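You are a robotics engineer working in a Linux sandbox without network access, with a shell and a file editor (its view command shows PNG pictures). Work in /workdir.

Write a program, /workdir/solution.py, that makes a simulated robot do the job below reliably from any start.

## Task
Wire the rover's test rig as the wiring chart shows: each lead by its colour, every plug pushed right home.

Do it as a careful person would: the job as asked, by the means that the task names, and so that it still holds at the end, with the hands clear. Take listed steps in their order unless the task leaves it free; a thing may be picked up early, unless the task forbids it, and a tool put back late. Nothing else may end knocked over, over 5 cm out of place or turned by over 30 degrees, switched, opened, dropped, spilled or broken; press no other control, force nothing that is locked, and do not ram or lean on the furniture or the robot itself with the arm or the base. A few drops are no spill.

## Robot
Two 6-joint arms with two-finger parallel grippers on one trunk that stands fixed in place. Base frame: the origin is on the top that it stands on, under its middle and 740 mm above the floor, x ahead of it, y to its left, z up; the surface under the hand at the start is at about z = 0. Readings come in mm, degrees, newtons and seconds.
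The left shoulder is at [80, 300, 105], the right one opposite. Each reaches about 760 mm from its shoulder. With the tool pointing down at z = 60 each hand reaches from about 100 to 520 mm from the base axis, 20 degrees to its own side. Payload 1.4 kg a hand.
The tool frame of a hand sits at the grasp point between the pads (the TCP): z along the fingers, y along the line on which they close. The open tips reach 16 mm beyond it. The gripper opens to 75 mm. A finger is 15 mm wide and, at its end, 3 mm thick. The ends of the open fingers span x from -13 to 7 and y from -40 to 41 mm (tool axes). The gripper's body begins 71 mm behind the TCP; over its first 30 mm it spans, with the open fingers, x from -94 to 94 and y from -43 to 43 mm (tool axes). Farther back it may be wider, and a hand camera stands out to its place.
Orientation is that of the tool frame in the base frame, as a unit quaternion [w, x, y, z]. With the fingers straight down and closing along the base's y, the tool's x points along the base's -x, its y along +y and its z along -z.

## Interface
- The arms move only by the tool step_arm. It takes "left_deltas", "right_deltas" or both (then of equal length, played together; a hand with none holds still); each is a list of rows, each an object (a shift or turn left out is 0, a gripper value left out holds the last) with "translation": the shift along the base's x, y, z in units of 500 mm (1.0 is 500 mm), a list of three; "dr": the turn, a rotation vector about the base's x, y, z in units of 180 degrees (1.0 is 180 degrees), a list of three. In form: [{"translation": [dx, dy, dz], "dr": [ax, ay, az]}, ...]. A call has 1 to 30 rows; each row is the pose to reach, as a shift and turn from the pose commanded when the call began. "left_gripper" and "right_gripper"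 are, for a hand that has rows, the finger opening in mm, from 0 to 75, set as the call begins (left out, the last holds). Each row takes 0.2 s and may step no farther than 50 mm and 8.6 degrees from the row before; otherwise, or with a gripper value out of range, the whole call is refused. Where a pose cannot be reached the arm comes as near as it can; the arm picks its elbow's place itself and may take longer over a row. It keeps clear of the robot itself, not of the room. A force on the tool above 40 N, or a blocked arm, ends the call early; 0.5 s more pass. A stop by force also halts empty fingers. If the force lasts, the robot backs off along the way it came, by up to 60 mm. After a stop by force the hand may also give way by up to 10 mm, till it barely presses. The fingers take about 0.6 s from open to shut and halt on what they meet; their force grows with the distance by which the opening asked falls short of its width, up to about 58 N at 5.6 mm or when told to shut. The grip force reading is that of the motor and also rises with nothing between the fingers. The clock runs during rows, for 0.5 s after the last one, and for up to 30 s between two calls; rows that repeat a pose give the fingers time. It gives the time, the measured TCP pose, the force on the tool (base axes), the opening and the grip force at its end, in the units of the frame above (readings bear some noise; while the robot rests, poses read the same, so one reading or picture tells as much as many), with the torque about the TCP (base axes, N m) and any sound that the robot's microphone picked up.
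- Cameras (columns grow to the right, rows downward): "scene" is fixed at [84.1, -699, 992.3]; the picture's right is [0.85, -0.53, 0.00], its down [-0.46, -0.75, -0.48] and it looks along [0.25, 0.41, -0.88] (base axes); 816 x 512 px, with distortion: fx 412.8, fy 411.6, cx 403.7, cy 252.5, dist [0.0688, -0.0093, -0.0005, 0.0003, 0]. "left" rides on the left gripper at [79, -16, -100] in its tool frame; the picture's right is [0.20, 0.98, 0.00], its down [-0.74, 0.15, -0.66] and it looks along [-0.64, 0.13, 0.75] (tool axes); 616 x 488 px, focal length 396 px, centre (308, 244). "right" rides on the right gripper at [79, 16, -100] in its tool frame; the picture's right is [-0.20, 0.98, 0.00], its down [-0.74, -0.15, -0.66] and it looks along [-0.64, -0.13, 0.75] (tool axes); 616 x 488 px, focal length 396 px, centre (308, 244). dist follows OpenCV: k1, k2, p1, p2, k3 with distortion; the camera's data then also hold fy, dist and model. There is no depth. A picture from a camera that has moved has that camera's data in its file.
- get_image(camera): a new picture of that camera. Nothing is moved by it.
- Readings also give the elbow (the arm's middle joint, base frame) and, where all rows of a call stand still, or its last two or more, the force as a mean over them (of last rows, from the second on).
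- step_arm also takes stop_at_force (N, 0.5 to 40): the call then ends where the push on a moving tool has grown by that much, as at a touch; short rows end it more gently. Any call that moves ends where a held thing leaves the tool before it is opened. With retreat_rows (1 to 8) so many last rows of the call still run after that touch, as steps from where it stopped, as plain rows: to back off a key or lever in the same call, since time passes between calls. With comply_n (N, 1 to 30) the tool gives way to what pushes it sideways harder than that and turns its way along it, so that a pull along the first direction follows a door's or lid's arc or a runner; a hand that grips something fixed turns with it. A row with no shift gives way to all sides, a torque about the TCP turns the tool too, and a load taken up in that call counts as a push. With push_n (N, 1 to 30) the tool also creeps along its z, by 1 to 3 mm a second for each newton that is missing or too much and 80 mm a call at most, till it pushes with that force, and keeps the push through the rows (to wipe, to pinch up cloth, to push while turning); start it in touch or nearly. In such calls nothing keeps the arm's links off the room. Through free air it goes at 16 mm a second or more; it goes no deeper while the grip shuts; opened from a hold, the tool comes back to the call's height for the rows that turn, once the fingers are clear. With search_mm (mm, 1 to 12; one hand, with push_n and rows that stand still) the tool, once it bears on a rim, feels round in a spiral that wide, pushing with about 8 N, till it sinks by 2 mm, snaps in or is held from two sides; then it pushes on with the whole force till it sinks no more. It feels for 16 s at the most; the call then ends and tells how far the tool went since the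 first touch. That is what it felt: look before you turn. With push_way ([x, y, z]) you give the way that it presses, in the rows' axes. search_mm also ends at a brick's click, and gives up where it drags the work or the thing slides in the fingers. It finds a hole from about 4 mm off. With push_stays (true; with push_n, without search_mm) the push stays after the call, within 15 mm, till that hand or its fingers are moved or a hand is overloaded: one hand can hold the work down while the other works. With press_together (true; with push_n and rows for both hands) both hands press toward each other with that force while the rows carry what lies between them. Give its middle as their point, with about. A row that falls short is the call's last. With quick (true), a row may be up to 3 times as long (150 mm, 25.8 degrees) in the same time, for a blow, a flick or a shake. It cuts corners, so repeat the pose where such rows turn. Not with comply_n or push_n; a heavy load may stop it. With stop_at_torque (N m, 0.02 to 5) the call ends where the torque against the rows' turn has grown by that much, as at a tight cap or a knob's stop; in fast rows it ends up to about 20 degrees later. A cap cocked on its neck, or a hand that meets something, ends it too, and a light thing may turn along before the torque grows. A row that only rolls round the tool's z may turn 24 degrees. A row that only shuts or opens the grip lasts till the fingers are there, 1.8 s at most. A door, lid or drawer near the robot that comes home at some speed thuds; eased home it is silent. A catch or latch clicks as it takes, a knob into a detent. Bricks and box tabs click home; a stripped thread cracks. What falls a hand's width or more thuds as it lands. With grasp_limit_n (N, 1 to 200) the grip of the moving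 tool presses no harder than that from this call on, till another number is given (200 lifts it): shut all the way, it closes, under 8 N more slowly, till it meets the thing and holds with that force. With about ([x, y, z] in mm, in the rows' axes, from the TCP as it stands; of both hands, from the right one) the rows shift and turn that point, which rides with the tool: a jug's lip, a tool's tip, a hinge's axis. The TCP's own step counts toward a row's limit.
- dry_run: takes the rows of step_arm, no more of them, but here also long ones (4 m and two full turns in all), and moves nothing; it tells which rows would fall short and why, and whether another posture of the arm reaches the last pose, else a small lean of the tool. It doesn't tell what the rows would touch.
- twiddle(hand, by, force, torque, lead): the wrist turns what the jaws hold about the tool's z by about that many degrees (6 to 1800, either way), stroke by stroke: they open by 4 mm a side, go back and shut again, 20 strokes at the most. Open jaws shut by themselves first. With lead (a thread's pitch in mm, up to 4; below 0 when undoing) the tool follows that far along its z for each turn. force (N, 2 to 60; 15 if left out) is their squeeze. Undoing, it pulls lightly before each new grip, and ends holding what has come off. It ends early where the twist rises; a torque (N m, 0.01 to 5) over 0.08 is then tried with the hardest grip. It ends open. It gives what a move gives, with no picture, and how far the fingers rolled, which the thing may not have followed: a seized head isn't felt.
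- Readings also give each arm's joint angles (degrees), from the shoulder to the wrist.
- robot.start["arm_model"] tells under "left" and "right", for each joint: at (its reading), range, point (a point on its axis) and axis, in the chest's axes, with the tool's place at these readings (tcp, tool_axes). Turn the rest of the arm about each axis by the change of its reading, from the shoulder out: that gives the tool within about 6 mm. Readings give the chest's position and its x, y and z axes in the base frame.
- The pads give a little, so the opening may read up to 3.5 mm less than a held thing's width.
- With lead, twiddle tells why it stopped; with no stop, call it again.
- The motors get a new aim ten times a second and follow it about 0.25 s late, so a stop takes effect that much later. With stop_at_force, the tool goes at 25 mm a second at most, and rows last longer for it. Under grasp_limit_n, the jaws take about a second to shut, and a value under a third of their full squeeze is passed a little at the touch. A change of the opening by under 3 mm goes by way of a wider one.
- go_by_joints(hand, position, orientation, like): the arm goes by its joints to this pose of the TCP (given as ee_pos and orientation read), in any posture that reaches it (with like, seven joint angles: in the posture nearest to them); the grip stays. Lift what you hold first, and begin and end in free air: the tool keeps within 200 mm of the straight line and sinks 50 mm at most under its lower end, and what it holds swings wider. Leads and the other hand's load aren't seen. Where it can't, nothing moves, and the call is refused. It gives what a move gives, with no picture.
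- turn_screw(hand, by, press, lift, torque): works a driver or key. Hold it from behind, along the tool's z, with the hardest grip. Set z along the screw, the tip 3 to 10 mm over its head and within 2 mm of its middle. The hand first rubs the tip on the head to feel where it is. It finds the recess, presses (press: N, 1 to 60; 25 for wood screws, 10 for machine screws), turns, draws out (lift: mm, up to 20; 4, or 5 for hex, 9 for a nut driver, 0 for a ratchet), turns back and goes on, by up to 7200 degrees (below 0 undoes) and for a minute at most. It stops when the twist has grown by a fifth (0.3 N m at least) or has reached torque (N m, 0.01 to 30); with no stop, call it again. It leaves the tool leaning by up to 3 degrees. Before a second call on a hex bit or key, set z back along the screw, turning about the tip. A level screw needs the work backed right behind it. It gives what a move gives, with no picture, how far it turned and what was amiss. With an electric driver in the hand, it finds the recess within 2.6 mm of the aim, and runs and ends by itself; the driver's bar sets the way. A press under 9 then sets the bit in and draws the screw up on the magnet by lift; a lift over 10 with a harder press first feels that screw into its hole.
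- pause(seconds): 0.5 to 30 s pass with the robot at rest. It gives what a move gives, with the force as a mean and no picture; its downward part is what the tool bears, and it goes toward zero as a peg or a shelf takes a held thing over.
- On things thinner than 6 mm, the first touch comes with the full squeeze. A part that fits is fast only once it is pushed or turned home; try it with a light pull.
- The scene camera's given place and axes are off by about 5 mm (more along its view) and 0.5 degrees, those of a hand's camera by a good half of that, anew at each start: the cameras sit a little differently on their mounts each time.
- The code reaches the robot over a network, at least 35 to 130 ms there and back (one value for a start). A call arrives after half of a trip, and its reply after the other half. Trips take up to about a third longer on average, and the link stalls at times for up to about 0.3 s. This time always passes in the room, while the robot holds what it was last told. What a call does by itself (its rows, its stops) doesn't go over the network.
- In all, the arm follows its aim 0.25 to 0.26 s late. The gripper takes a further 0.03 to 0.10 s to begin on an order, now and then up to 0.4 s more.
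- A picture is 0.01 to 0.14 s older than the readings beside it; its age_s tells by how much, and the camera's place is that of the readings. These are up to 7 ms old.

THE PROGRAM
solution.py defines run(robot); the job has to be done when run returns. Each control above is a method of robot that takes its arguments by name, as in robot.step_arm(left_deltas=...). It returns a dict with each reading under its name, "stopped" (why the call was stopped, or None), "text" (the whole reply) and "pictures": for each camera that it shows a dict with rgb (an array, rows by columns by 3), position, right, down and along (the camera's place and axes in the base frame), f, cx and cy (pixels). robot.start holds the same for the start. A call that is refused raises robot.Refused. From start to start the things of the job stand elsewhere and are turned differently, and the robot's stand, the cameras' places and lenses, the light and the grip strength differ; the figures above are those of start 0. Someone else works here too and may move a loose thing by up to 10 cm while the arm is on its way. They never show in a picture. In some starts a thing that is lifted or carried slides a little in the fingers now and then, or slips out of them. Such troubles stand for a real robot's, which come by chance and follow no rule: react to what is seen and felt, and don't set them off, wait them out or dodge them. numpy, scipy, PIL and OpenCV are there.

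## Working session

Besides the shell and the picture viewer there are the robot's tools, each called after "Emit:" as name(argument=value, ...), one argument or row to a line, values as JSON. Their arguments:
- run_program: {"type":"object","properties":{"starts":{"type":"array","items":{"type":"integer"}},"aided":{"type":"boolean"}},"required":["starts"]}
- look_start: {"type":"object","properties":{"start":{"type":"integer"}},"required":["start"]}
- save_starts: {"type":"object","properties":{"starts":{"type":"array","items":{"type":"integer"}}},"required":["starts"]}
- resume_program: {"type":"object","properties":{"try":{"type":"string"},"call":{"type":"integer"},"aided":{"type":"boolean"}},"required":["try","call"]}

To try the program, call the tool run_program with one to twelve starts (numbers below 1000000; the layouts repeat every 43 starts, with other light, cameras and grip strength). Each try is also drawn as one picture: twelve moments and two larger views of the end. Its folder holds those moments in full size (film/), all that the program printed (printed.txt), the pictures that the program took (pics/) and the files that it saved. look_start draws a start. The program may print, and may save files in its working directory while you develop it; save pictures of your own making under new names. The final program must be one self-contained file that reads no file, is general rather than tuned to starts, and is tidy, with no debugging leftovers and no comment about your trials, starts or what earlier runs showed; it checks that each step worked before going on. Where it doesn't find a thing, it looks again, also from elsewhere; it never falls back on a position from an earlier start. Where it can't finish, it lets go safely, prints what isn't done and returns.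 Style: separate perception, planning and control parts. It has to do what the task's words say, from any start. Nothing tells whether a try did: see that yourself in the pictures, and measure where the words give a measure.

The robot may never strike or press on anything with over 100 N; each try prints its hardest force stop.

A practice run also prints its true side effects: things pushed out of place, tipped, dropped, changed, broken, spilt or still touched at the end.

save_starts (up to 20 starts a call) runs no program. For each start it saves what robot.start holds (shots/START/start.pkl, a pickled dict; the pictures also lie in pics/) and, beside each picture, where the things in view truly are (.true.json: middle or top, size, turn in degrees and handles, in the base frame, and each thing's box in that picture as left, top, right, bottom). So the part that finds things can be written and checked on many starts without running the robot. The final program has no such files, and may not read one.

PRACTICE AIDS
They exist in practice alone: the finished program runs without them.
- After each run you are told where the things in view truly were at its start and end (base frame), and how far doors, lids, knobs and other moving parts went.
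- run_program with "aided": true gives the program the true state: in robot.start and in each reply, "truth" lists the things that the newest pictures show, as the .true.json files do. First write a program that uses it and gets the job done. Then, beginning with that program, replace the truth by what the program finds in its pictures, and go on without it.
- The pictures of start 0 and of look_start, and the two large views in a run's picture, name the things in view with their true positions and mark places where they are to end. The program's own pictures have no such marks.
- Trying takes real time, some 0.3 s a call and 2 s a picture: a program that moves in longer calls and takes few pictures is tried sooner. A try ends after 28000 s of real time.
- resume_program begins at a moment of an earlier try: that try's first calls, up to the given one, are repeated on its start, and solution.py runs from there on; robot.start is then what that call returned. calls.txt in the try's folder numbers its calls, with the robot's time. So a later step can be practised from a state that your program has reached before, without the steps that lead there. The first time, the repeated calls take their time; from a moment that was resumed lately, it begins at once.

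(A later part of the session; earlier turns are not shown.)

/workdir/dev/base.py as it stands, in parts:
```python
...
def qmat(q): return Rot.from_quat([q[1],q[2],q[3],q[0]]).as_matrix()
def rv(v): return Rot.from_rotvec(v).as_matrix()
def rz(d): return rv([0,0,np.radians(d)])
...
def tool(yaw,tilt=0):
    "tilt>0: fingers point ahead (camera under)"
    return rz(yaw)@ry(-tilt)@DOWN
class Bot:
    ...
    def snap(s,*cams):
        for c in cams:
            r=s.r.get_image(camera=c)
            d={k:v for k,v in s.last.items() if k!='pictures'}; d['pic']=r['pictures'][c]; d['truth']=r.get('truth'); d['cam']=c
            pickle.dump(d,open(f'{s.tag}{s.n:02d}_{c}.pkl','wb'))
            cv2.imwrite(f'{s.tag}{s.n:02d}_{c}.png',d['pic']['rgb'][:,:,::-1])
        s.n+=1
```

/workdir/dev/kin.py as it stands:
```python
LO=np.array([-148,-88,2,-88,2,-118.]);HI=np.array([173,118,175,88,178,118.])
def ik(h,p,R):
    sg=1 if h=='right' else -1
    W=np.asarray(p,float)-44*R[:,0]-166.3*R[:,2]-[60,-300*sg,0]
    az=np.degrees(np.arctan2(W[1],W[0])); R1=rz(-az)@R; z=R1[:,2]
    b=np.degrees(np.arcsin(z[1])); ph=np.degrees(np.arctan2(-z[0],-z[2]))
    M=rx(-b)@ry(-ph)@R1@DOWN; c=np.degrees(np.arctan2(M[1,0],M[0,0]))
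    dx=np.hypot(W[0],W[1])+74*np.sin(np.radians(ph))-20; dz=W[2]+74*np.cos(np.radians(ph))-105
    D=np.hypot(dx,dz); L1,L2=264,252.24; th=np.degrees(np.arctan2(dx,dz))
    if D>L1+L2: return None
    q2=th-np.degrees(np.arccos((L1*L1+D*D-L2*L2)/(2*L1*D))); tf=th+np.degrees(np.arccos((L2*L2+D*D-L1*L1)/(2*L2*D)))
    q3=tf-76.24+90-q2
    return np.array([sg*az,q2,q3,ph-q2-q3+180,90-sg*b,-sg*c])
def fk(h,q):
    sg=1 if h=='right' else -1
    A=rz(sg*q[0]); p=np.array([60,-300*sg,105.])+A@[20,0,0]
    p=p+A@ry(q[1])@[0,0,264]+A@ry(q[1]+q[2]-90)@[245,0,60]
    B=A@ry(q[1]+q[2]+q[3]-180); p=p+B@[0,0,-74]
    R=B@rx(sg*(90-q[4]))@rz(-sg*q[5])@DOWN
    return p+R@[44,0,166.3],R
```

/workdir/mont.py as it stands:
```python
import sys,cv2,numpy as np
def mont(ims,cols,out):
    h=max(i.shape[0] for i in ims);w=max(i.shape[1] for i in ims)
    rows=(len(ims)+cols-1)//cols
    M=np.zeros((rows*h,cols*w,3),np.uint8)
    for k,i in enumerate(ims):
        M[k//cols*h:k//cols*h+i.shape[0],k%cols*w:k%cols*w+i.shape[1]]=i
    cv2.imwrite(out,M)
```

```bash
cd /workdir; cut -c1-150 runs/007_start12/printed.txt
```

```text
go t 2.7 right [141.2, -682.3, 36.7] [-0.002, -0.149, 0.989, -0.004] F [-1.3, 8.6, -1.1] T [0.06, 0.07, -0.09] w 24.7 0.1 q [-71.4, 27.8, 0.0, 90.2, 6
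tilt 0 down 3 4.0 [ 141.1 -683.    34. ] [-0.2  0.1  1.5] [-2.1, 9.6, -1.5] [-1.92, 9.05, -0.82] False
tilt 0 down 6 5.2 [ 141.9 -685.4   33.3] [-0.7  0.   1.5] [-0.9, 7.3, 0.1] [-0.86, 6.41, -0.12] False
tilt 0 down 9 6.5 [ 142.1 -687.1   31.9] [-1.  -0.   1.5] [-0.9, 4.5, 0.7] [-0.78, 5.25, 1.0] False
tilt 0 down 12 7.8 [ 142.7 -689.    30.8] [-1.4 -0.2  1.5] [-0.9, 3.6, 2.3] [-0.16, 3.6, 2.04] False
tilt 0 down 15 9.0 [ 143.6 -691.5   30.5] [-1.9 -0.5  1.5] [0.9, -0.4, 3.0] [0.69, 0.65, 3.07] False
tilt 0 down 18 10.3 [ 143.9 -692.    28.1] [-1.9 -0.5  1.5] [0.5, 0.8, 3.5] [0.7, 0.49, 3.2] False
tilt 0 down 21 11.6 [ 144.  -692.8   25.3] [-2.  -0.5  1.5] [1.0, -0.4, 2.9] [-0.02, 0.06, 3.46] False
tilt 0 down 24 12.8 [ 143.7 -692.2   21.6] [-1.9 -0.5  1.5] [1.1, -0.1, 3.1] [0.86, 0.0, 3.21] False
tilt 0 down 27 14.1 [ 143.5 -692.1   19.6] [-1.9 -0.5  1.5] [1.1, 1.7, 3.4] [0.57, 1.08, 4.02] False
tilt 0 down 30 15.3 [ 143.5 -692.1   19.4] [-1.9 -0.5  1.5] [0.2, 0.2, 5.7] [1.03, 0.39, 6.32] False
tilt 0 down 33 16.6 [ 143.4 -692.1   19.3] [-1.9 -0.5  1.5] [1.4, -1.0, 7.5] [1.17, -0.21, 8.09] False
tilt 0 down 36 17.9 [ 143.4 -692.1   19.2] [-1.9 -0.5  1.5] [2.1, -1.4, 8.5] [1.39, -1.08, 9.03] False
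tilt 0 down 39 19.1 [ 143.4 -692.4   19. ] [-1.9 -0.5  1.5] [1.8, -1.6, 10.9] [1.69, -2.03, 10.47] False
tilt 0 down 42 20.4 [ 143.3 -692.4   18.9] [-1.9 -0.5  1.5] [2.2, -1.6, 12.9] [2.04, -2.47, 12.24] False
tilt 0 up 6 21.9 [ 143.4 -692.4   19.1] [-1.9 -0.5  1.5] [2.5, -3.5, 9.4] [1.73, -2.33, 10.87] False
tilt 0 up 12 23.1 [ 143.5 -692.4   19.4] [-1.9 -0.5  1.5] [0.0, 1.2, 6.9] [0.67, 0.87, 7.96] False
tilt 0 up 18 24.4 [ 143.4 -692.3   19.7] [-1.9 -0.5  1.5] [1.1, 3.2, 3.5] [0.17, 2.66, 3.79] False
tilt 0 up 24 25.6 [ 143.4 -692.    20. ] [-1.8 -0.5  1.5] [-0.5, 4.6, 0.1] [-0.42, 4.8, 0.74] False
tilt 0 up 30 26.9 [ 142.3 -688.1   20.9] [-0.9 -0.1  1.5] [-1.5, 6.6, -2.6] [-1.4, 6.14, -2.38] False
tilt 0 up 36 28.1 [ 142.1 -687.7   24.7] [-0.6 -0.1  1.5] [-0.5, 4.9, -2.1] [-0.78, 5.35, -2.29] False
tilt 0 up 42 29.4 [ 141.8 -686.4   27.4] [-0.1  0.2  1.5] [0.3, 3.5, -2.9] [-0.4, 4.25, -2.97] False
go t 31.9 right [136.9, -680.2, 34.6] [-0.264, -0.131, 0.955, -0.036] F [-5.3, 7.4, -1.1] T [0.03, -0.05, 0.06] w 24.7 0.0 q [-60.6, 35.6, 0.0, 89.4, 
tilt -30 down 3 33.2 [ 136.2 -680.6   36. ] [-0.6  1.2 -0.8] [-5.1, 5.4, 0.4] [-4.92, 5.2, 0.9] False
tilt -30 down 6 34.4 [ 136.2 -680.6   34.6] [-0.6  1.3 -0.7] [-2.9, 3.3, 2.2] [-3.56, 3.38, 1.61] False
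tilt -30 down 9 35.7 [ 136.4 -680.7   33.1] [-0.5  1.3 -0.7] [-2.6, 2.3, 2.3] [-2.81, 1.95, 2.2] False
tilt -30 down 12 36.9 [ 136.9 -681.8   31.3] [-0.6  1.2 -0.8] [-2.0, 1.5, 3.2] [-1.92, 1.15, 2.21] False
tilt -30 down 15 38.2 [ 137.8 -683.3   29. ] [-0.9  1.1 -0.8] [-1.5, -0.5, 3.1] [-1.28, 0.18, 3.2] False
tilt -30 down 18 39.4 [ 138.  -684.1   25.8] [-1.   1.1 -0.8] [-1.0, 0.1, 3.3] [-0.77, -0.09, 3.12] False
tilt -30 down 21 40.7 [ 138.1 -684.3   23.5] [-1.   0.9 -0.8] [-0.1, 0.2, 3.0] [-0.1, -0.5, 3.68] False
tilt -30 down 24 41.9 [ 137.9 -684.    20.7] [-1.   1.2 -0.7] [-2.4, 1.4, 2.9] [-0.61, 0.73, 3.46] False
tilt -30 down 27 43.2 [ 137.9 -684.2   20.6] [-1.1  1.2 -0.6] [-1.1, 1.2, 4.2] [-0.91, 1.06, 4.34] False
tilt -30 down 30 44.4 [ 137.9 -684.3   20.4] [-1.2  1.7 -0.5] [0.1, 0.8, 5.8] [-0.19, 0.13, 5.16] False
tilt -30 down 33 45.7 [ 137.2 -684.3   20.3] [-1.5  2.  -0.3] [0.2, 0.6, 6.1] [0.03, 0.57, 6.4] False
tilt -30 down 36 47.0 [ 136.9 -684.3   20.1] [-1.8  2.6 -0.4] [1.1, 0.8, 7.2] [0.52, 0.87, 7.41] False
tilt -30 down 39 48.2 [ 136.7 -684.7   19.8] [-2.1  3.1 -0.2] [0.6, 1.2, 8.3] [0.55, 1.78, 8.04] False
tilt -30 down 42 49.5 [ 136.6 -684.7   19.7] [-2.1  3.5 -0.2] [-0.1, 1.9, 9.9] [1.03, 1.58, 9.02] False
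tilt -30 up 6 50.9 [ 136.7 -684.6   19.9] [-2.1  3.5 -0.1] [1.7, 0.5, 7.3] [1.3, 0.84, 7.24] False
tilt -30 up 12 52.1 [ 136.6 -684.4   20.2] [-2.1  3.6 -0.1] [0.5, 2.0, 5.3] [-0.11, 2.1, 4.88] False
tilt -30 up 18 53.4 [ 136.1 -684.    20.4] [-2.   3.7 -0.1] [-0.7, 2.6, 3.0] [-0.05, 2.08, 2.9] False
tilt -30 up 24 54.7 [ 136.  -683.7   20.8] [-2.   3.7 -0. ] [-1.5, 2.9, -0.7] [-1.35, 3.34, -0.2] False
tilt -30 up 30 55.9 [ 136.2 -682.5   21.2] [-1.5  3.7 -0.1] [-2.1, 2.7, -1.6] [-1.96, 3.28, -1.82] False
tilt -30 up 36 57.2 [ 136.3 -681.2   25. ] [-0.7  3.8 -0.1] [-1.6, 2.8, -3.1] [-1.84, 3.55, -2.81] False
tilt -30 up 42 58.4 [ 135.6 -680.    27.2] [-0.   4.2 -0.2] [-0.3, 1.9, -3.0] [-0.33, 1.84, -3.4] False
go t 60.3 right [138.3, -679.5, 32.0] [-0.358, -0.127, 0.924, -0.046] F [-6.2, 5.5, -0.7] T [0.04, -0.13, 0.04] w 24.6 0.0 q [-57.5, 41.6, 0.0, 87.0, 
tilt -42 down 3 61.6 [ 137.6 -680.6   33.4] [-0.   1.  -0.3] [-4.9, 3.4, 1.3] [-4.6, 3.37, 1.25] False
tilt -42 down 6 62.8 [ 137.6 -680.2   33.1] [-0.   0.9 -0.3] [-4.1, 2.6, 1.8] [-4.26, 2.91, 1.91] False
tilt -42 down 9 64.1 [ 137.7 -680.1   31.1] [ 0.3  1.2 -0.2] [-3.1, 3.4, 2.3] [-3.14, 1.97, 2.14] False
tilt -42 down 12 65.3 [ 138.5 -680.3   29.4] [-0.   1.  -0.3] [-2.6, 0.5, 3.1] [-2.88, 1.79, 2.63] False
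tilt -42 down 15 66.6 [ 138.6 -680.6   29.3] [-0.2  1.1 -0.3] [-3.7, 3.9, 4.3] [-3.71, 3.11, 4.33] False
tilt -42 down 18 67.8 [ 138.8 -681.    29.3] [-0.4  1.2 -0.2] [-2.6, 2.2, 4.5] [-2.85, 2.2, 5.23] False
tilt -42 down 21 69.1 [ 138.9 -681.4   29.2] [-0.5  1.3 -0.1] [-1.5, 1.7, 7.5] [-1.66, 1.67, 6.9] False
tilt -42 down 24 70.3 [ 138.5 -681.4   29.5] [-0.6  1.4 -0.1] [-2.0, 2.7, 8.9] [-2.06, 2.46, 7.85] False
tilt -42 down 27 71.6 [ 138.5 -681.7   29.7] [-0.7  1.5 -0. ] [-2.1, 3.1, 9.0] [-2.33, 3.7, 8.89] False
tilt -42 down 30 72.8 [ 138.6 -681.9   29.9] [-0.9  1.7 -0. ] [-0.8, 3.6, 10.1] [-1.46, 2.87, 10.14] False
tilt -42 down 33 74.1 [ 138.7 -682.2   30.2] [-1.1  2.   0.2] [-0.7, 3.4, 11.9] [-1.49, 3.42, 11.32] False
tilt -42 down 36 75.3 [ 138.8 -682.5   30.7] [-1.2  2.4  0.2] [-3.7, 4.6, 12.4] [-3.0, 5.2, 12.57] False
tilt -42 down 39 76.6 [ 138.5 -682.5   30.8] [-1.3  2.5  0.2] [-1.5, 3.3, 14.3] [-1.18, 3.2, 13.5] False
tilt -42 down 42 77.8 [ 138.2 -682.9   31.2] [-1.4  2.8  0.4] [-1.7, 5.2, 14.7] [-2.45, 5.55, 15.36] False
tilt -42 up 6 79.3 [ 138.2 -683.1   31.5] [-1.5  2.9  0.4] [-1.6, 3.9, 13.0] [-2.08, 4.73, 13.53] False
tilt -42 up 12 80.6 [ 138.6 -682.9   31.8] [-1.5  2.9  0.4] [-3.5, 4.7, 10.5] [-3.4, 4.91, 10.78] False
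tilt -42 up 18 81.8 [ 138.4 -682.6   32.4] [-1.5  2.9  0.4] [-1.7, 3.8, 8.3] [-2.12, 3.97, 8.68] False
tilt -42 up 24 83.1 [ 138.1 -682.4   32.7] [-1.3  3.1  0.3] [-2.8, 4.5, 6.3] [-2.85, 4.51, 6.63] False
tilt -42 up 30 84.3 [ 138.2 -682.    33.1] [-1.2  3.1  0.4] [-4.2, 4.7, 3.2] [-3.86, 4.22, 3.7] False
tilt -42 up 36 85.6 [ 138.3 -681.9   33.4] [-1.2  3.1  0.4] [-4.2, 3.7, 1.2] [-3.96, 4.38, 1.23] False
tilt -42 up 42 86.8 [ 138.  -681.9   33.6] [-1.1  3.1  0.3] [-3.8, 3.6, -1.8] [-3.43, 3.04, -1.13] False
go t 91.3 right [289.1, -199.7, 90.8] [0.004, 0.01, 1.0, 0.0] F [-8.3, -2.2, -3.5] T [-0.15, 0.08, 0.11] w 24.1 0.0 q [20.1, 4.2, 0.0, 107.9, 67.5, 90
ax 0 1 92.2 [ 290.  -199.5   90.7] [ 0.  -0.3 -1.3] [-6.7, -2.3, -1.7] None False
ax 0 1 93.0 [ 292.4 -198.7   91.5] [ 0.1 -0.5 -1.3] [-6.3, -1.5, -2.7] None False
ax 0 1 93.9 [ 292.5 -198.7   91.4] [ 0.1 -0.5 -1.3] [-7.0, -2.2, -1.5] None False
ax 0 1 94.7 [ 293.3 -198.7   90.8] [ 0.1 -0.5 -1.4] [-6.4, -1.5, -3.2] None False
ax 0 1 95.6 [ 294.6 -198.4   91.4] [ 0.1 -0.7 -1.4] [-7.1, -0.2, -3.6] None False
ax 0 1 96.4 [ 296.2 -198.2   91.2] [ 0.1 -0.6 -1.4] [-7.5, -1.2, -1.6] None False
ax 0 -1 97.3 [ 296.4 -198.4   91.2] [ 0.1 -0.6 -1.5] [-5.3, -1.5, -2.5] None False
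ax 0 -1 98.2 [ 296.5 -198.4   91.3] [ 0.1 -0.6 -1.5] [-4.7, -0.5, -1.1] None False
ax 0 -1 99.0 [ 296.5 -198.3   91.3] [ 0.1 -0.6 -1.5] [-2.4, -1.0, 0.4] None False
ax 0 -1 99.9 [ 296.5 -198.2   91.3] [ 0.2 -0.7 -1.5] [-2.6, -0.7, -0.6] None False
ax 0 -1 100.7 [ 296.4 -198.1   91.4] [ 0.2 -0.7 -1.5] [0.2, 0.8, 1.7] None False
ax 0 -1 101.6 [ 296.4 -198.1   91.4] [ 0.2 -0.7 -1.5] [1.9, 0.7, 0.4] None False
ax 0 -1 102.4 [ 296.3 -198.1   91.4] [ 0.2 -0.7 -1.5] [2.0, 1.2, 1.0] None False
ax 0 -1 103.2 [ 296.2 -197.9   91.4] [ 0.2 -0.7 -1.4] [3.5, 1.7, 1.2] None False
ax 0 2 104.1 [ 296.4 -198.3   91.4] [ 0.2 -0.7 -1.5] [1.0, 2.1, 1.1] None False
ax 0 2 104.9 [ 296.5 -198.4   91.3] [ 0.2 -0.6 -1.5] [-1.8, 0.8, 0.4] None False
ax 1 1 105.8 [ 296.4 -198.1   91.3] [ 0.2 -0.7 -1.5] [-0.4, 0.1, -0.4] None False
ax 1 1 106.6 [ 296.2 -197.4   91.2] [ 0.2 -0.7 -1.4] [-1.8, -1.9, -0.8] None False
ax 1 1 107.5 [ 296.1 -197.    91.2] [ 0.2 -0.7 -1.4] [-0.8, -1.2, 0.4] None False
ax 1 1 108.3 [ 296.  -196.6   91.4] [ 0.2 -0.7 -1.5] [-1.5, -1.3, 0.2] None False
ax 1 1 109.2 [ 296.  -196.2   91.4] [ 0.2 -0.7 -1.6] [-2.2, -1.5, -1.3] None False
ax 1 1 110.0 [ 295.8 -195.5   91.3] [ 0.2 -0.7 -1.8] [-2.0, -2.3, -0.2] None False
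ax 1 -1 110.8 [ 296.  -195.6   91.3] [ 0.2 -0.7 -1.8] [-3.0, -1.5, -0.7] None False
ax 1 -1 111.7 [ 296.  -195.6   91.3] [ 0.2 -0.7 -1.8] [-1.9, -1.5, -1.5] None False
ax 1 -1 112.6 [ 296.2 -195.9   91.3] [ 0.2 -0.7 -1.8] [-2.3, -1.7, -0.7] None False
ax 1 -1 113.4 [ 296.3 -196.4   91.3] [ 0.2 -0.7 -1.8] [-0.5, -0.1, -0.5] None False
ax 1 -1 114.3 [ 296.4 -196.6   91.3] [ 0.2 -0.7 -1.9] [-1.4, 1.1, 0.0] None False
ax 1 -1 115.2 [ 296.6 -196.9   91.3] [ 0.2 -0.7 -1.9] [-0.7, 1.4, 0.4] None False
ax 1 -1 116.0 [ 296.6 -197.1   91.4] [ 0.2 -0.7 -1.9] [0.1, 1.2, -0.3] None False
ax 1 -1 116.9 [ 297.1 -197.9   91.3] [ 0.2 -0.7 -2.2] [0.4, 1.9, 1.1] None False
ax 1 2 117.7 [ 297.  -197.6   91.2] [ 0.2 -0.7 -2.2] [-1.0, 0.8, 1.0] None False
ax 1 2 118.7 [ 296.6 -196.7   91.5] [ 0.2 -0.7 -2.1] [0.0, -0.9, 1.0] None False
ax 2 1 119.5 [ 296.8 -197.1   91.6] [ 0.2 -0.7 -2.1] [-0.5, 0.1, 0.1] None False
ax 2 1 120.4 [ 296.7 -196.9   91.6] [ 0.2 -0.7 -1.9] [-0.9, -0.8, -0.4] None False
ax 2 1 121.2 [ 296.8 -197.2   91.7] [ 0.2 -0.7 -2.1] [-2.0, -0.3, -1.6] None False
ax 2 1 122.1 [ 296.6 -197.    91.8] [ 0.2 -0.7 -1.9] [-3.2, -1.5, -2.8] None False
ax 2 1 123.0 [ 296.7 -196.9   91.9] [ 0.2 -0.7 -1.9] [-4.1, -0.7, -3.0] None False
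ax 2 1 123.8 [ 296.7 -196.6   92.2] [ 0.2 -0.7 -1.9] [-3.8, -1.1, -3.1] None False
ax 2 -1 124.6 [ 297.1 -197.    92.3] [ 0.3 -0.8 -2.1] [-3.2, -0.5, -2.7] None False
ax 2 -1 125.5 [ 297.1 -196.6   92.3] [ 0.3 -0.8 -2.1] [-3.5, -1.9, -2.4] None False
ax 2 -1 126.3 [ 297.5 -196.8   92.2] [ 0.3 -0.8 -2.1] [-3.4, -1.5, -2.0] None False
ax 2 -1 127.2 [ 297.5 -196.7   92.2] [ 0.3 -0.8 -2.1] [-1.7, -1.5, -1.0] None False
ax 2 -1 128.2 [ 297.6 -196.6   92.2] [ 0.3 -0.9 -2.1] [-0.3, -0.3, -0.1] None False
ax 2 -1 129.1 [ 297.7 -196.6   92.1] [ 0.3 -0.9 -2.1] [0.7, 0.0, 0.6] None False
ax 2 -1 129.9 [ 297.7 -196.6   92.1] [ 0.3 -0.9 -2.1] [-0.6, 0.4, -0.1] None False
ax 2 -1 130.8 [ 297.7 -196.5   92.1] [ 0.3 -0.9 -2.1] [0.1, 0.0, 1.4] None False
ax 2 2 131.6 [ 297.7 -196.5   92.1] [ 0.3 -0.9 -2.1] [-0.4, 0.5, 0.4] None False
ax 2 2 132.5 [ 297.6 -196.5   92.2] [ 0.2 -0.9 -2.1] [-1.8, -1.6, -0.7] None False
pause 136.0 [ 297.7 -196.5   92.2] [ 0.3 -0.9 -2.1] [-1.4, -0.6, -0.5] [-1.13, -0.19, -1.15] False
```

```bash
cd /workdir; cat > dev/e5.py <<'E'
def mq(R):
    x,y,z,w=Rot.from_matrix(R).as_quat(); return [w,x,y,z]
def run(robot):
    rng=np.random.default_rng(0); log=[]
    for h,p in (('right',[290,-230,110]),('left',[420,250,110])):
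        R=tool(0,0); p=np.array(p,float)
        L=robot.go_by_joints(hand=h,position=list(p),orientation=mq(R)); print(L['time'],L['stopped'],L[h+'_ee_pos'])
        q0=ik(h,p,R); qc=q0.copy()
        seq=[np.ones(6)*a*np.array([1,1,-1,1,1,1]) for a in list(np.arange(0,2.6,.25))+list(np.arange(2.5,-2.6,-.25))+list(np.arange(-2.5,1.6,.5))]
        seq+=[rng.normal(size=6)*2 for i in range(15)]
        for d in seq:
            p0,R0=fk(h,qc); qc=q0+d; p1,R1=fk(h,qc)
            rows=[dict(translation=list((p1-p0)*k/500),dr=list(Rot.from_matrix(R1@R0.T).as_rotvec()*k/np.pi)) for k in (.34,.67,1)]
            L=robot.step_arm(**{h+'_deltas':rows})
            q=ik(h,L[h+'_ee_pos'],qmat(L[h+'_orientation']))
            log.append(np.r_[qc,q,np.array(L[h+'_joint angles'])[[0,1,3,4,5,6]],L[h+'_contact_force'],L[h+'_ft_torque']])
    np.save('log.npy',log)
E
cat dev/base.py dev/kin.py dev/e5.py > solution.py
```

```text
(no output)
```

Emit:
run_program(
  starts=[12,22,31],
)

```text
start 12: the program ran to its end; ended at 143 s after 114 calls; force stops 0; side effects: none; picture: runs/008_start12/film.png
truly, at the start (base frame, mm): yellow patch lead middle [338.0, 108.0, 3.0]; yellow jack plug middle [184.0, 108.0, 6.0], turned -90.0 degrees; yellow jack plug middle [490.0, 112.0, 6.0], turned -88.0 degrees; red patch lead middle [331.0, -541.0, 3.0]; red jack plug middle [186.0, -589.0, 6.0], turned -72.0 degrees; red jack plug middle [477.0, -494.0, 6.0], turned -72.0 degrees; white patch lead middle [457.0, 88.0, 3.0]; white jack plug middle [314.0, 36.0, 6.0], turned -70.0 degrees; white jack plug middle [601.0, 142.0, 6.0], turned -70.0 degrees; green patch lead middle [478.0, -595.0, 3.0]; green jack plug middle [328.0, -564.0, 6.0], turned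 -96.0 degrees; green jack plug middle [625.0, -636.0, 6.0], turned -106.0 degrees; blue patch lead middle [301.0, 290.0, 3.0]; blue jack plug middle [151.0, 260.0, 6.0], turned -78.0 degrees; blue jack plug middle [451.0, 322.0, 6.0], turned -78.0 degrees; test rig middle [339.0, -196.0, 22.0], turned -96.0 degrees
truly, at the end (base frame, mm): yellow patch lead middle [338.0, 108.0, 3.0]; yellow jack plug middle [184.0, 108.0, 6.0], turned -90.0 degrees; yellow jack plug middle [490.0, 112.0, 6.0], turned -88.0 degrees; red patch lead middle [331.0, -541.0, 3.0]; red jack plug middle [186.0, -589.0, 6.0], turned -72.0 degrees; red jack plug middle [477.0, -494.0, 6.0], turned -72.0 degrees; white patch lead middle [457.0, 88.0, 3.0]; white jack plug middle [314.0, 36.0, 6.0], turned -70.0 degrees; white jack plug middle [601.0, 142.0, 6.0], turned -70.0 degrees; green patch lead middle [478.0, -595.0, 3.0]; green jack plug middle [328.0, -564.0, 6.0], turned -96.0 degrees; green jack plug middle [625.0, -636.0, 6.0], turned -106.0 degrees; blue patch lead middle [301.0, 290.0, 3.0]; blue jack plug middle [151.0, 260.0, 6.0], turned -78.0 degrees; blue jack plug middle [451.0, 322.0, 6.0], turned -78.0 degrees; test rig middle [339.0, -196.0, 22.0], turned -96.0 degrees
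1.6 None [291.3, -231.9, 109.1]
72.9 None [420.7, 250.9, 111.8]

start 22: the program ran to its end; ended at 134 s after 114 calls; force stops 0; side effects: none; picture: runs/008_start22/film.png
truly, at the start (base frame, mm): yellow patch lead middle [424.0, 128.0, 3.0]; yellow jack plug middle [273.0, 152.0, 6.0], turned -99.0 degrees; yellow jack plug middle [575.0, 105.0, 6.0], turned -99.0 degrees; red patch lead middle [472.0, -536.0, 3.0]; red jack plug middle [320.0, -549.0, 6.0], turned -85.0 degrees; red jack plug middle [625.0, -525.0, 6.0], turned -85.0 degrees; white patch lead middle [318.0, 168.0, 3.0]; white jack plug middle [165.0, 170.0, 6.0], turned -90.0 degrees; white jack plug middle [471.0, 168.0, 6.0], turned -90.0 degrees; green patch lead middle [314.0, -703.0, 3.0]; green jack plug middle [167.0, -747.0, 6.0], turned -73.0 degrees; green jack plug middle [460.0, -658.0, 6.0], turned -73.0 degrees; blue patch lead middle [451.0, 194.0, 3.0]; blue jack plug middle [298.0, 192.0, 6.0], turned -89.0 degrees; blue jack plug middle [604.0, 198.0, 6.0], turned -89.0 degrees; test rig middle [369.0, -174.0, 22.0], turned -93.0 degrees
truly, at the end (base frame, mm): yellow patch lead middle [424.0, 128.0, 3.0]; yellow jack plug middle [273.0, 152.0, 6.0], turned -99.0 degrees; yellow jack plug middle [575.0, 105.0, 6.0], turned -99.0 degrees; red patch lead middle [472.0, -536.0, 3.0]; red jack plug middle [320.0, -549.0, 6.0], turned -85.0 degrees; red jack plug middle [625.0, -525.0, 6.0], turned -85.0 degrees; white patch lead middle [318.0, 168.0, 3.0]; white jack plug middle [165.0, 170.0, 6.0], turned -90.0 degrees; white jack plug middle [471.0, 168.0, 6.0], turned -90.0 degrees; green patch lead middle [314.0, -703.0, 3.0];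 green jack plug middle [167.0, -747.0, 6.0], turned -73.0 degrees; green jack plug middle [460.0, -658.0, 6.0], turned -73.0 degrees; blue patch lead middle [451.0, 194.0, 3.0]; blue jack plug middle [298.0, 192.0, 6.0], turned -89.0 degrees; blue jack plug middle [604.0, 198.0, 6.0], turned -89.0 degrees; test rig middle [369.0, -174.0, 22.0], turned -93.0 degrees
1.6 None [291.6, -231.5, 109.2]
68.1 None [420.9, 250.0, 111.5]

start 31: the program ran to its end; ended at 134 s after 114 calls; force stops 0; side effects: none; picture: runs/008_start31/film.png
truly, at the start (base frame, mm): yellow patch lead middle [508.0, 115.0, 3.0]; yellow jack plug middle [362.0, 158.0, 6.0], turned -106.0 degrees; yellow jack plug middle [655.0, 72.0, 6.0], turned -106.0 degrees; red patch lead middle [355.0, -656.0, 3.0]; red jack plug middle [215.0, -594.0, 6.0], turned -114.0 degrees; red jack plug middle [495.0, -719.0, 6.0], turned -114.0 degrees; white patch lead middle [397.0, 108.0, 3.0]; white jack plug middle [246.0, 133.0, 6.0], turned -99.0 degrees; white jack plug middle [548.0, 84.0, 6.0], turned -99.0 degrees; green patch lead middle [444.0, -526.0, 3.0]; green jack plug middle [291.0, -536.0, 6.0], turned -86.0 degrees; green jack plug middle [597.0, -514.0, 6.0], turned -86.0 degrees; blue patch lead middle [388.0, 283.0, 3.0]; blue jack plug middle [235.0, 282.0, 6.0], turned -89.0 degrees; blue jack plug middle [541.0, 285.0, 6.0], turned -89.0 degrees; test rig middle [325.0, -179.0, 22.0], turned -92.0 degrees
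truly, at the end (base frame, mm): yellow patch lead middle [508.0, 115.0, 3.0]; yellow jack plug middle [362.0, 158.0, 6.0], turned -106.0 degrees; yellow jack plug middle [655.0, 72.0, 6.0], turned -106.0 degrees; red patch lead middle [355.0, -656.0, 3.0]; red jack plug middle [215.0, -594.0, 6.0], turned -114.0 degrees; red jack plug middle [495.0, -719.0, 6.0], turned -114.0 degrees; white patch lead middle [397.0, 108.0, 3.0]; white jack plug middle [246.0, 133.0, 6.0], turned -99.0 degrees; white jack plug middle [548.0, 84.0, 6.0], turned -99.0 degrees; green patch lead middle [444.0, -526.0, 3.0]; green jack plug middle [291.0, -536.0, 6.0], turned -86.0 degrees; green jack plug middle [597.0, -514.0, 6.0], turned -86.0 degrees; blue patch lead middle [388.0, 283.0, 3.0]; blue jack plug middle [235.0, 282.0, 6.0], turned -89.0 degrees; blue jack plug middle [541.0, 285.0, 6.0], turned -89.0 degrees; test rig middle [325.0, -179.0, 22.0], turned -92.0 degrees
1.2 None [284.3, -230.8, 113.3]
67.9 None [419.0, 249.0, 112.0]
```

```bash
cd /workdir; cat > dev/pl.py <<'E'
import numpy as np,cv2,sys
sys.path.insert(0,'.')
from mont import mont
ims=[]
for s in (12,22,31):
    L=np.load(f'runs/008_start{s}/log.npy')
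    for a in (L[:56],L[56:]):
        q0=a[0,:6]
        for j in range(6):
            im=np.full((260,260,3),255,np.uint8)
            cv2.line(im,(0,260),(260,0),(200,200,200))
            P=np.stack([130+(a[:,j]-q0[j])*40,130-(a[:,6+j]-q0[j])*40],1).astype(int)
            cv2.polylines(im,[P[:41]],False,(200,0,0))
            for k,p in enumerate(P): cv2.circle(im,tuple(map(int,p)),2,(0,0,255) if k>40 else (200,0,0),-1)
            cv2.rectangle(im,(0,0),(259,259),0)
            ims.append(im)
    print(np.round((L[:,6:12]-L[:,12:18]).std(0),3),np.round((L[:,6:12]-L[:,12:18]).mean(0),3))
mont(ims,6,'v/m.png')
E
python3 dev/pl.py
```

```text
[0.04  0.057 0.074 0.063 0.054 0.056] [ 0.     0.006 -0.033  0.02   0.006  0.007]
[0.042 0.059 0.073 0.069 0.051 0.065] [ 0.002 -0.011  0.005 -0.005  0.003 -0.001]
[0.037 0.054 0.067 0.062 0.053 0.055] [ 0.002  0.004 -0.018  0.01  -0.003 -0.   ]
```

View /workdir/v/m.png

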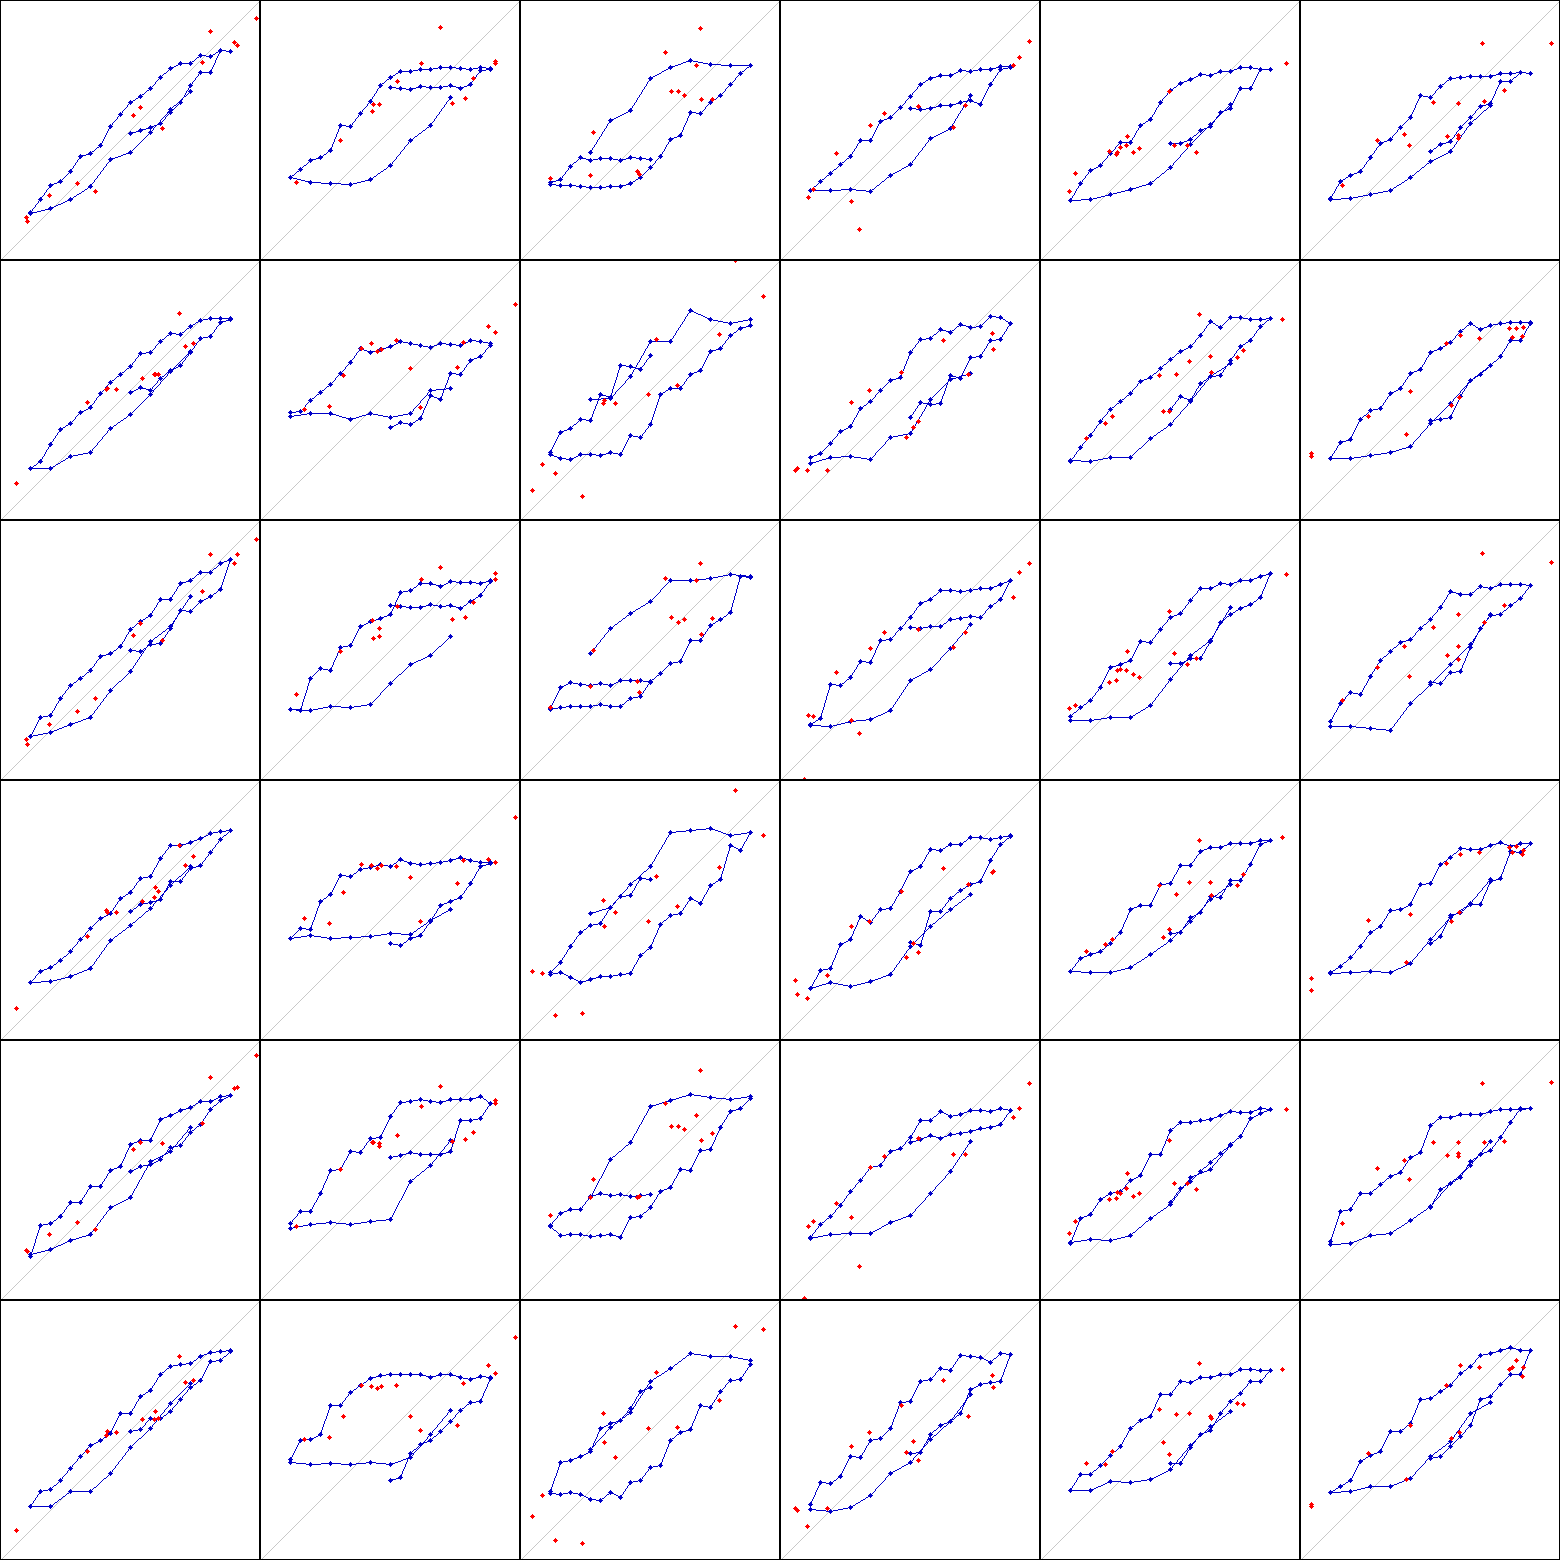

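```bash
cd /workdir; cat > dev/cal2.py <<'E'
import sys; sys.path.insert(0,'dev')
from base import *
exec(open('dev/kin.py').read())
from scipy.optimize import least_squares
np.set_printoptions(precision=2,suppress=True,linewidth=200)
def jac(h,q):
    p,R=fk(h,q);J=[]
    for i in range(6):
        p1,R1=fk(h,q+np.eye(6)[i]*.01); J.append(np.r_[(p1-p)/1000,Rot.from_matrix(R1@R.T).as_rotvec()]/np.radians(.01))
    return np.array(J).T
for s in (12,22,31):
    L=np.load(f'runs/008_start{s}/log.npy')
    for h,a in (('right',L[:56]),('left',L[56:])):
        T=np.array([jac(h,r[6:12]).T@r[18:24] for r in a]); E=np.radians(a[:,6:12]-a[:,:6])
        print(s,h,np.array([np.polyfit(E[:,j],T[:,j],1) for j in range(6)]).T.ravel())
data,x0=pickle.load(open('dev/cal1.pkl','rb'))
def model(m):
    return np.array([[(i-2)*m[0],0,0] for i in range(5)]+[[(i-2)*m[1],m[2],0] for i in range(5)])
def res(x):
    M=model(x[:3])@rz(x[6]).T+x[3:6]; r=[]
    for k,(d,pts) in data.items():
        p=d['pic']; R=np.array([p['right'],p['down'],p['along']]).T; c=p['position']
        t=np.array(d['right_ee_pos']);Rt=qmat(d['right_orientation'])
        q=ik('right',t,Rt); t2,R2=fk('right',q+x[7:13])
        c=t2+R2@(Rt.T@(c-t)+x[13:16]); R=R2@Rt.T@R@rv(np.radians(x[16:19]))
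        for i,uv in pts.items():
            q=R.T@(M[i]-c); r+=list(q[:2]/q[2]*p['f']+[p['cx']-.5,p['cy']-.5]-uv)
    return np.r_[r,x[7:13]/2*2,x[13:16]/2*2,x[16:19]/.3*2,(x[6]+96)*5]
s=least_squares(res,np.r_[36,66,82,290,-190,35,-96,np.zeros(12)])
print(s.x,s.fun[:-13].std())
E
python3 dev/cal2.py
```

```text
12 right [ 30.4  -23.44 120.72 -42.58  -9.5   12.33  -0.02   0.15  -0.31  -0.17   0.03   0.02]
12 left [ 34.65 -29.   152.9  -81.97  -8.2   11.15  -0.04   0.27  -0.22   0.07   0.02  -0.01]
22 right [ 33.95 -22.58 110.45 -40.36 -10.99  10.99   0.01   0.12  -0.35  -0.24   0.02   0.02]
22 left [ 35.15 -27.19 142.66 -77.93  -5.29  10.6   -0.01   0.32  -0.22   0.02  -0.01  -0.  ]
31 right [ 25.41 -21.26 120.69 -41.6   -9.7   11.84   0.02   0.13  -0.3   -0.13  -0.     0.02]
31 left [ 37.14 -30.33 144.89 -97.18  -4.71  11.72  -0.05   0.31  -0.14   0.11   0.    -0.02]
[  36.13   65.93   81.89  278.93 -187.48   49.69  -96.04    1.      0.15   -1.33    1.78    0.54   -2.9     2.08   -0.99   -6.64   -0.28   -0.06   -0.06] 1.2020150662222817
```

```bash
cd /workdir; cat > dev/arm0.py <<'E'
np.set_printoptions(precision=1,suppress=True,linewidth=200)
def mq(R):
    x,y,z,w=Rot.from_matrix(R).as_quat(); return [w,x,y,z]
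def rvec(R): return Rot.from_matrix(R).as_rotvec()
PLAY=np.array([.4,1.15,1.0,.65,.6,.7])
class Arm:
    def __init__(s,b,h,off=np.zeros(6)):
        s.b=b;s.h=h;s.off=np.array(off,float);s.cmd=None
    def q(s):
        return ik(s.h,*s.b.pose(s.h))
    def pose(s): return fk(s.h,s.q()+s.off)
    def sync(s):
        p,R=s.b.pose(s.h); s.b.last=s.b.r.go_by_joints(hand=s.h,position=list(p),orientation=mq(R)); s.cmd=ik(s.h,p,R)
    def play(s,qs,grip=None,**kw):
        qs=list(qs); out=[]; a=s.cmd
        for q in qs:
            (p0,R0),(p1,R1)=fk(s.h,a),fk(s.h,q)
            n=int(max(np.linalg.norm(p1-p0)/40,np.degrees(np.linalg.norm(rvec(R1@R0.T)))/7.5))+1
            out+=[a+(q-a)*(i+1)/n for i in range(n)]; a=q
        while out:
            c,out=out[:30],out[30:]; p0,R0=fk(s.h,s.cmd)
            rows=[dict(translation=list((p-p0)/500),dr=list(rvec(R@R0.T)/np.pi)) for p,R in (fk(s.h,q) for q in c)]
            a={s.h+'_deltas':rows}
            if grip is not None: a[s.h+'_gripper']=grip
            s.b.last=s.b.r.step_arm(**a,**kw); s.cmd=c[-1]
            if s.b.last['stopped'] or 'reach' in s.b.last['text']: print('!!',s.b.last['stopped'],[l for l in s.b.last['text'].split('\n') if 'reach' in l])
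            for l in s.b.last['text'].split('\n'):
                if 'sound' in l or 'click' in l: print('   ',l)
    def track(s,poses,**kw):
        q=s.q(); lead=np.clip(s.cmd-q,-PLAY,PLAY); rows=[]
        for p,R in poses:
            t=ik(s.h,p,R)-s.off; d=t-q; m=np.abs(d)>.08
            lead=np.where(m,np.sign(d)*PLAY,lead); q=np.where(m,t,q); rows.append(t+lead)
        s.play(rows,**kw)
    def line(s,p,R,step=25,dstep=6,about=(0,0,0),**kw):
        p0,R0=s.pose(); p=np.array(p,float); w=rvec(R@R0.T); p0=p0+R0@about
        n=int(max(np.linalg.norm(p-p0)/step,np.degrees(np.linalg.norm(w))/dstep))+1
        s.track([(p0+(p-p0)*k-rv(w*k)@R0@about,rv(w*k)@R0) for k in np.arange(1,n+1)/n],**kw)
    def settle(s,p,R,tol=.7,n=4,about=(0,0,0)):
        p=np.array(p,float)-R@about; t=ik(s.h,p,R)-s.off
        for i in range(n):
            if np.linalg.norm(s.pose()[0]-p)<tol: break
            q=s.q(); e=t-q; lead=s.cmd-q
            loaded=lead*np.sign(e)>.6*PLAY
            new=np.where(np.abs(e)<.08,s.cmd,np.where(loaded,s.cmd+e,t+np.sign(e)*PLAY*.9))
            s.play([new])
        print('   settle',i,s.pose()[0]-p)
    def go(s,p,R,about=(0,0,0),**kw):
        s.line(p,R,about=about,**kw); s.settle(p,R,about=about)
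    def grip(s,w,**kw): s.play([s.cmd]*3,grip=w,**kw)
    def show(s,m=''):
        p,R=s.pose(); L=s.b.last; print(m,L['time'],'p',p,'z',R[:,2]*57.3,'F',L[s.h+'_contact_force'],'w',L[s.h+'_gripper_width'],L[s.h+'_finger_force'],'e',s.cmd-s.q())
    def truth(s,col):
        out=[]
        for t in s.b.r.get_image(camera=s.h)['truth']:
            if t['name']==col+' jack plug':
                a,b=np.radians([t['yaw']+90,t['tilt']]); d=np.array([np.sin(b)*np.cos(a),np.sin(b)*np.sin(a),np.cos(b)]); p,R=s.pose()
                print('   truth',t['centre'],t['yaw'],t['tilt'],'in tool',R.T@(t['centre']-p)); out.append(t)
        return out
E
cat > dev/e6.py <<'E'
def run(robot):
    b=Bot(robot); A=Arm(b,'right',[1,.15,-1.33,1.78,.54,-2.9]); B=Arm(b,'left'); A.sync(); B.sync()
    R=tool(18,-25); d=-rz(18)[:,0]; c=np.array([186,-589,6.])-d*3; g=np.array([-1,0,11.])
    A.go(c+[0,0,30],R,about=g,grip=24); A.show(); b.snap('right')
    for i in range(12):
        z=A.pose()[0][2]; A.line(c+[0,0,20-3*i],R,about=g); A.show('down')
        if i>1 and z-A.pose()[0][2]<.7: break
    b.snap('right'); A.grip(0,grasp_limit_n=10); A.grip(0); A.show('shut'); b.snap('right'); A.truth('red')
    A.go(c+[0,0,80],R,about=g); A.truth('red')
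    A.go([230,-450,120],tool(0,0)); A.truth('red')
    A.go([230,-200,120],tool(-90,0)); A.truth('red'); b.snap('right','scene')
E
cat dev/base.py dev/kin.py dev/arm0.py dev/e6.py > solution.py
```

```text
(no output)
```

Emit:
run_program(
  starts=[12],
  aided=true,
)

```text
start 12: the program ran to its end; ended at 33 s after 37 calls; force stops 0; side effects: rig red lead a is still touched; picture: runs/009_start12/film.png
truly, at the start (base frame, mm): yellow patch lead middle [338.0, 108.0, 3.0]; yellow jack plug middle [184.0, 108.0, 6.0], turned -90.0 degrees; yellow jack plug middle [490.0, 112.0, 6.0], turned -88.0 degrees; red patch lead middle [331.0, -541.0, 3.0]; red jack plug middle [186.0, -589.0, 6.0], turned -72.0 degrees; red jack plug middle [477.0, -494.0, 6.0], turned -72.0 degrees; white patch lead middle [457.0, 88.0, 3.0]; white jack plug middle [314.0, 36.0, 6.0], turned -70.0 degrees; white jack plug middle [601.0, 142.0, 6.0], turned -70.0 degrees; green patch lead middle [478.0, -595.0, 3.0]; green jack plug middle [328.0, -564.0, 6.0], turned -96.0 degrees; green jack plug middle [625.0, -636.0, 6.0], turned -106.0 degrees; blue patch lead middle [301.0, 290.0, 3.0]; blue jack plug middle [151.0, 260.0, 6.0], turned -78.0 degrees; blue jack plug middle [451.0, 322.0, 6.0], turned -78.0 degrees; test rig middle [339.0, -196.0, 22.0], turned -96.0 degrees
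truly, at the end (base frame, mm): yellow patch lead middle [338.0, 108.0, 3.0]; yellow jack plug middle [184.0, 108.0, 6.0], turned -90.0 degrees; yellow jack plug middle [490.0, 112.0, 6.0], turned -88.0 degrees; red patch lead middle [277.0, -320.0, 66.0]; red jack plug middle [233.0, -200.0, 104.0], turned -175.0 degrees; red jack plug middle [372.0, -417.0, 7.0], turned -134.0 degrees; white patch lead middle [457.0, 88.0, 3.0]; white jack plug middle [314.0, 36.0, 6.0], turned -70.0 degrees; white jack plug middle [601.0, 142.0, 6.0], turned -70.0 degrees; green patch lead middle [478.0, -595.0, 3.0]; green jack plug middle [328.0, -564.0, 6.0], turned -96.0 degrees; green jack plug middle [625.0, -636.0, 6.0], turned -106.0 degrees; blue patch lead middle [301.0, 290.0, 3.0]; blue jack plug middle [151.0, 260.0, 6.0], turned -78.0 degrees; blue jack plug middle [451.0, 322.0, 6.0], turned -78.0 degrees; test rig middle [339.0, -196.0, 22.0], turned -96.0 degrees
   settle 3 [-0.5  2.  -0.3]
 6.9 p [ 191.9 -584.9   46.1] z [-23.1  -7.2 -51.9] F [0.1, 0.0, -4.2] w 24.5 0.2 e [ 0.3 -1.5 -1.2  1.  -0.8 -0.6]
down 8.0 p [ 189.4 -585.    35.7] z [-23.6  -6.7 -51.8] F [0.2, 0.8, 2.2] w 24.5 0.1 e [-0.2  0.9  1.  -1.4  0.7 -0.7]
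down 8.8 p [ 191.3 -585.3   32.5] z [-23.4  -7.  -51.9] F [-0.9, -0.9, 3.8] w 24.5 0.1 e [ 0.4  0.7  0.9 -1.   0.7 -0.6]
down 9.7 p [ 191.1 -584.5   28.8] z [-23.3  -7.  -51.9] F [0.0, -0.6, 3.1] w 24.5 0.1 e [ 0.3  1.1  0.6 -0.8  0.7 -0.5]
down 10.6 p [ 191.6 -587.    27. ] z [-23.   -7.3 -52. ] F [-4.1, 4.5, 0.4] w 24.5 0.1 e [-0.2  1.2 -1.1 -0.6  0.7  0.7]
down 11.4 p [ 192.9 -586.2   24.9] z [-23.2  -7.4 -51.9] F [0.4, -1.2, 4.5] w 24.5 0.1 e [ 0.2  1.   1.2 -1.   0.6  0.4]
down 12.2 p [ 191.5 -587.2   24.5] z [-23.1  -7.4 -51.9] F [2.7, 0.1, 6.8] w 24.5 0.3 e [-0.2  1.4  1.4 -1.4  0.5 -0.7]
shut 16.4 p [ 190.6 -586.6   24.4] z [-23.5  -7.4 -51.7] F [3.2, 0.2, 6.1] w 11.8 11.7 e [-0.3  1.3  1.2 -1.5  0.3 -0.7]
   truth [184.0, -586.0, 6.0] -73.0 90 in tool [-2.4  2.5 19.2]
   truth [477.0, -494.0, 6.0] -72.0 90 in tool [-279.7   -0.6 -112.8]
   settle 3 [ 1.1 -0.8  0. ]
   truth [188.0, -588.0, 76.0] -72.0 89 in tool [-3.7  1.5 20.8]
   truth [464.0, -498.0, 6.0] -72.0 90 in tool [-296.7    0.5  -37. ]
   settle 3 [-0.3  0.1 -0.4]
   truth [229.0, -451.0, 102.0] -85.0 65 in tool [ 0.7 -1.2 17.6]
   truth [490.0, -494.0, 6.0] -106.0 90 in tool [-260.3  -45.6  112.9]
   settle 2 [0.3 0.  0.3]
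   truth [233.0, -200.0, 104.0] -175.0 65 in tool [ 0.   2.7 16.3]
   truth [372.0, -417.0, 7.0] -134.0 83 in tool [-214.9  145.3  112.8]
```

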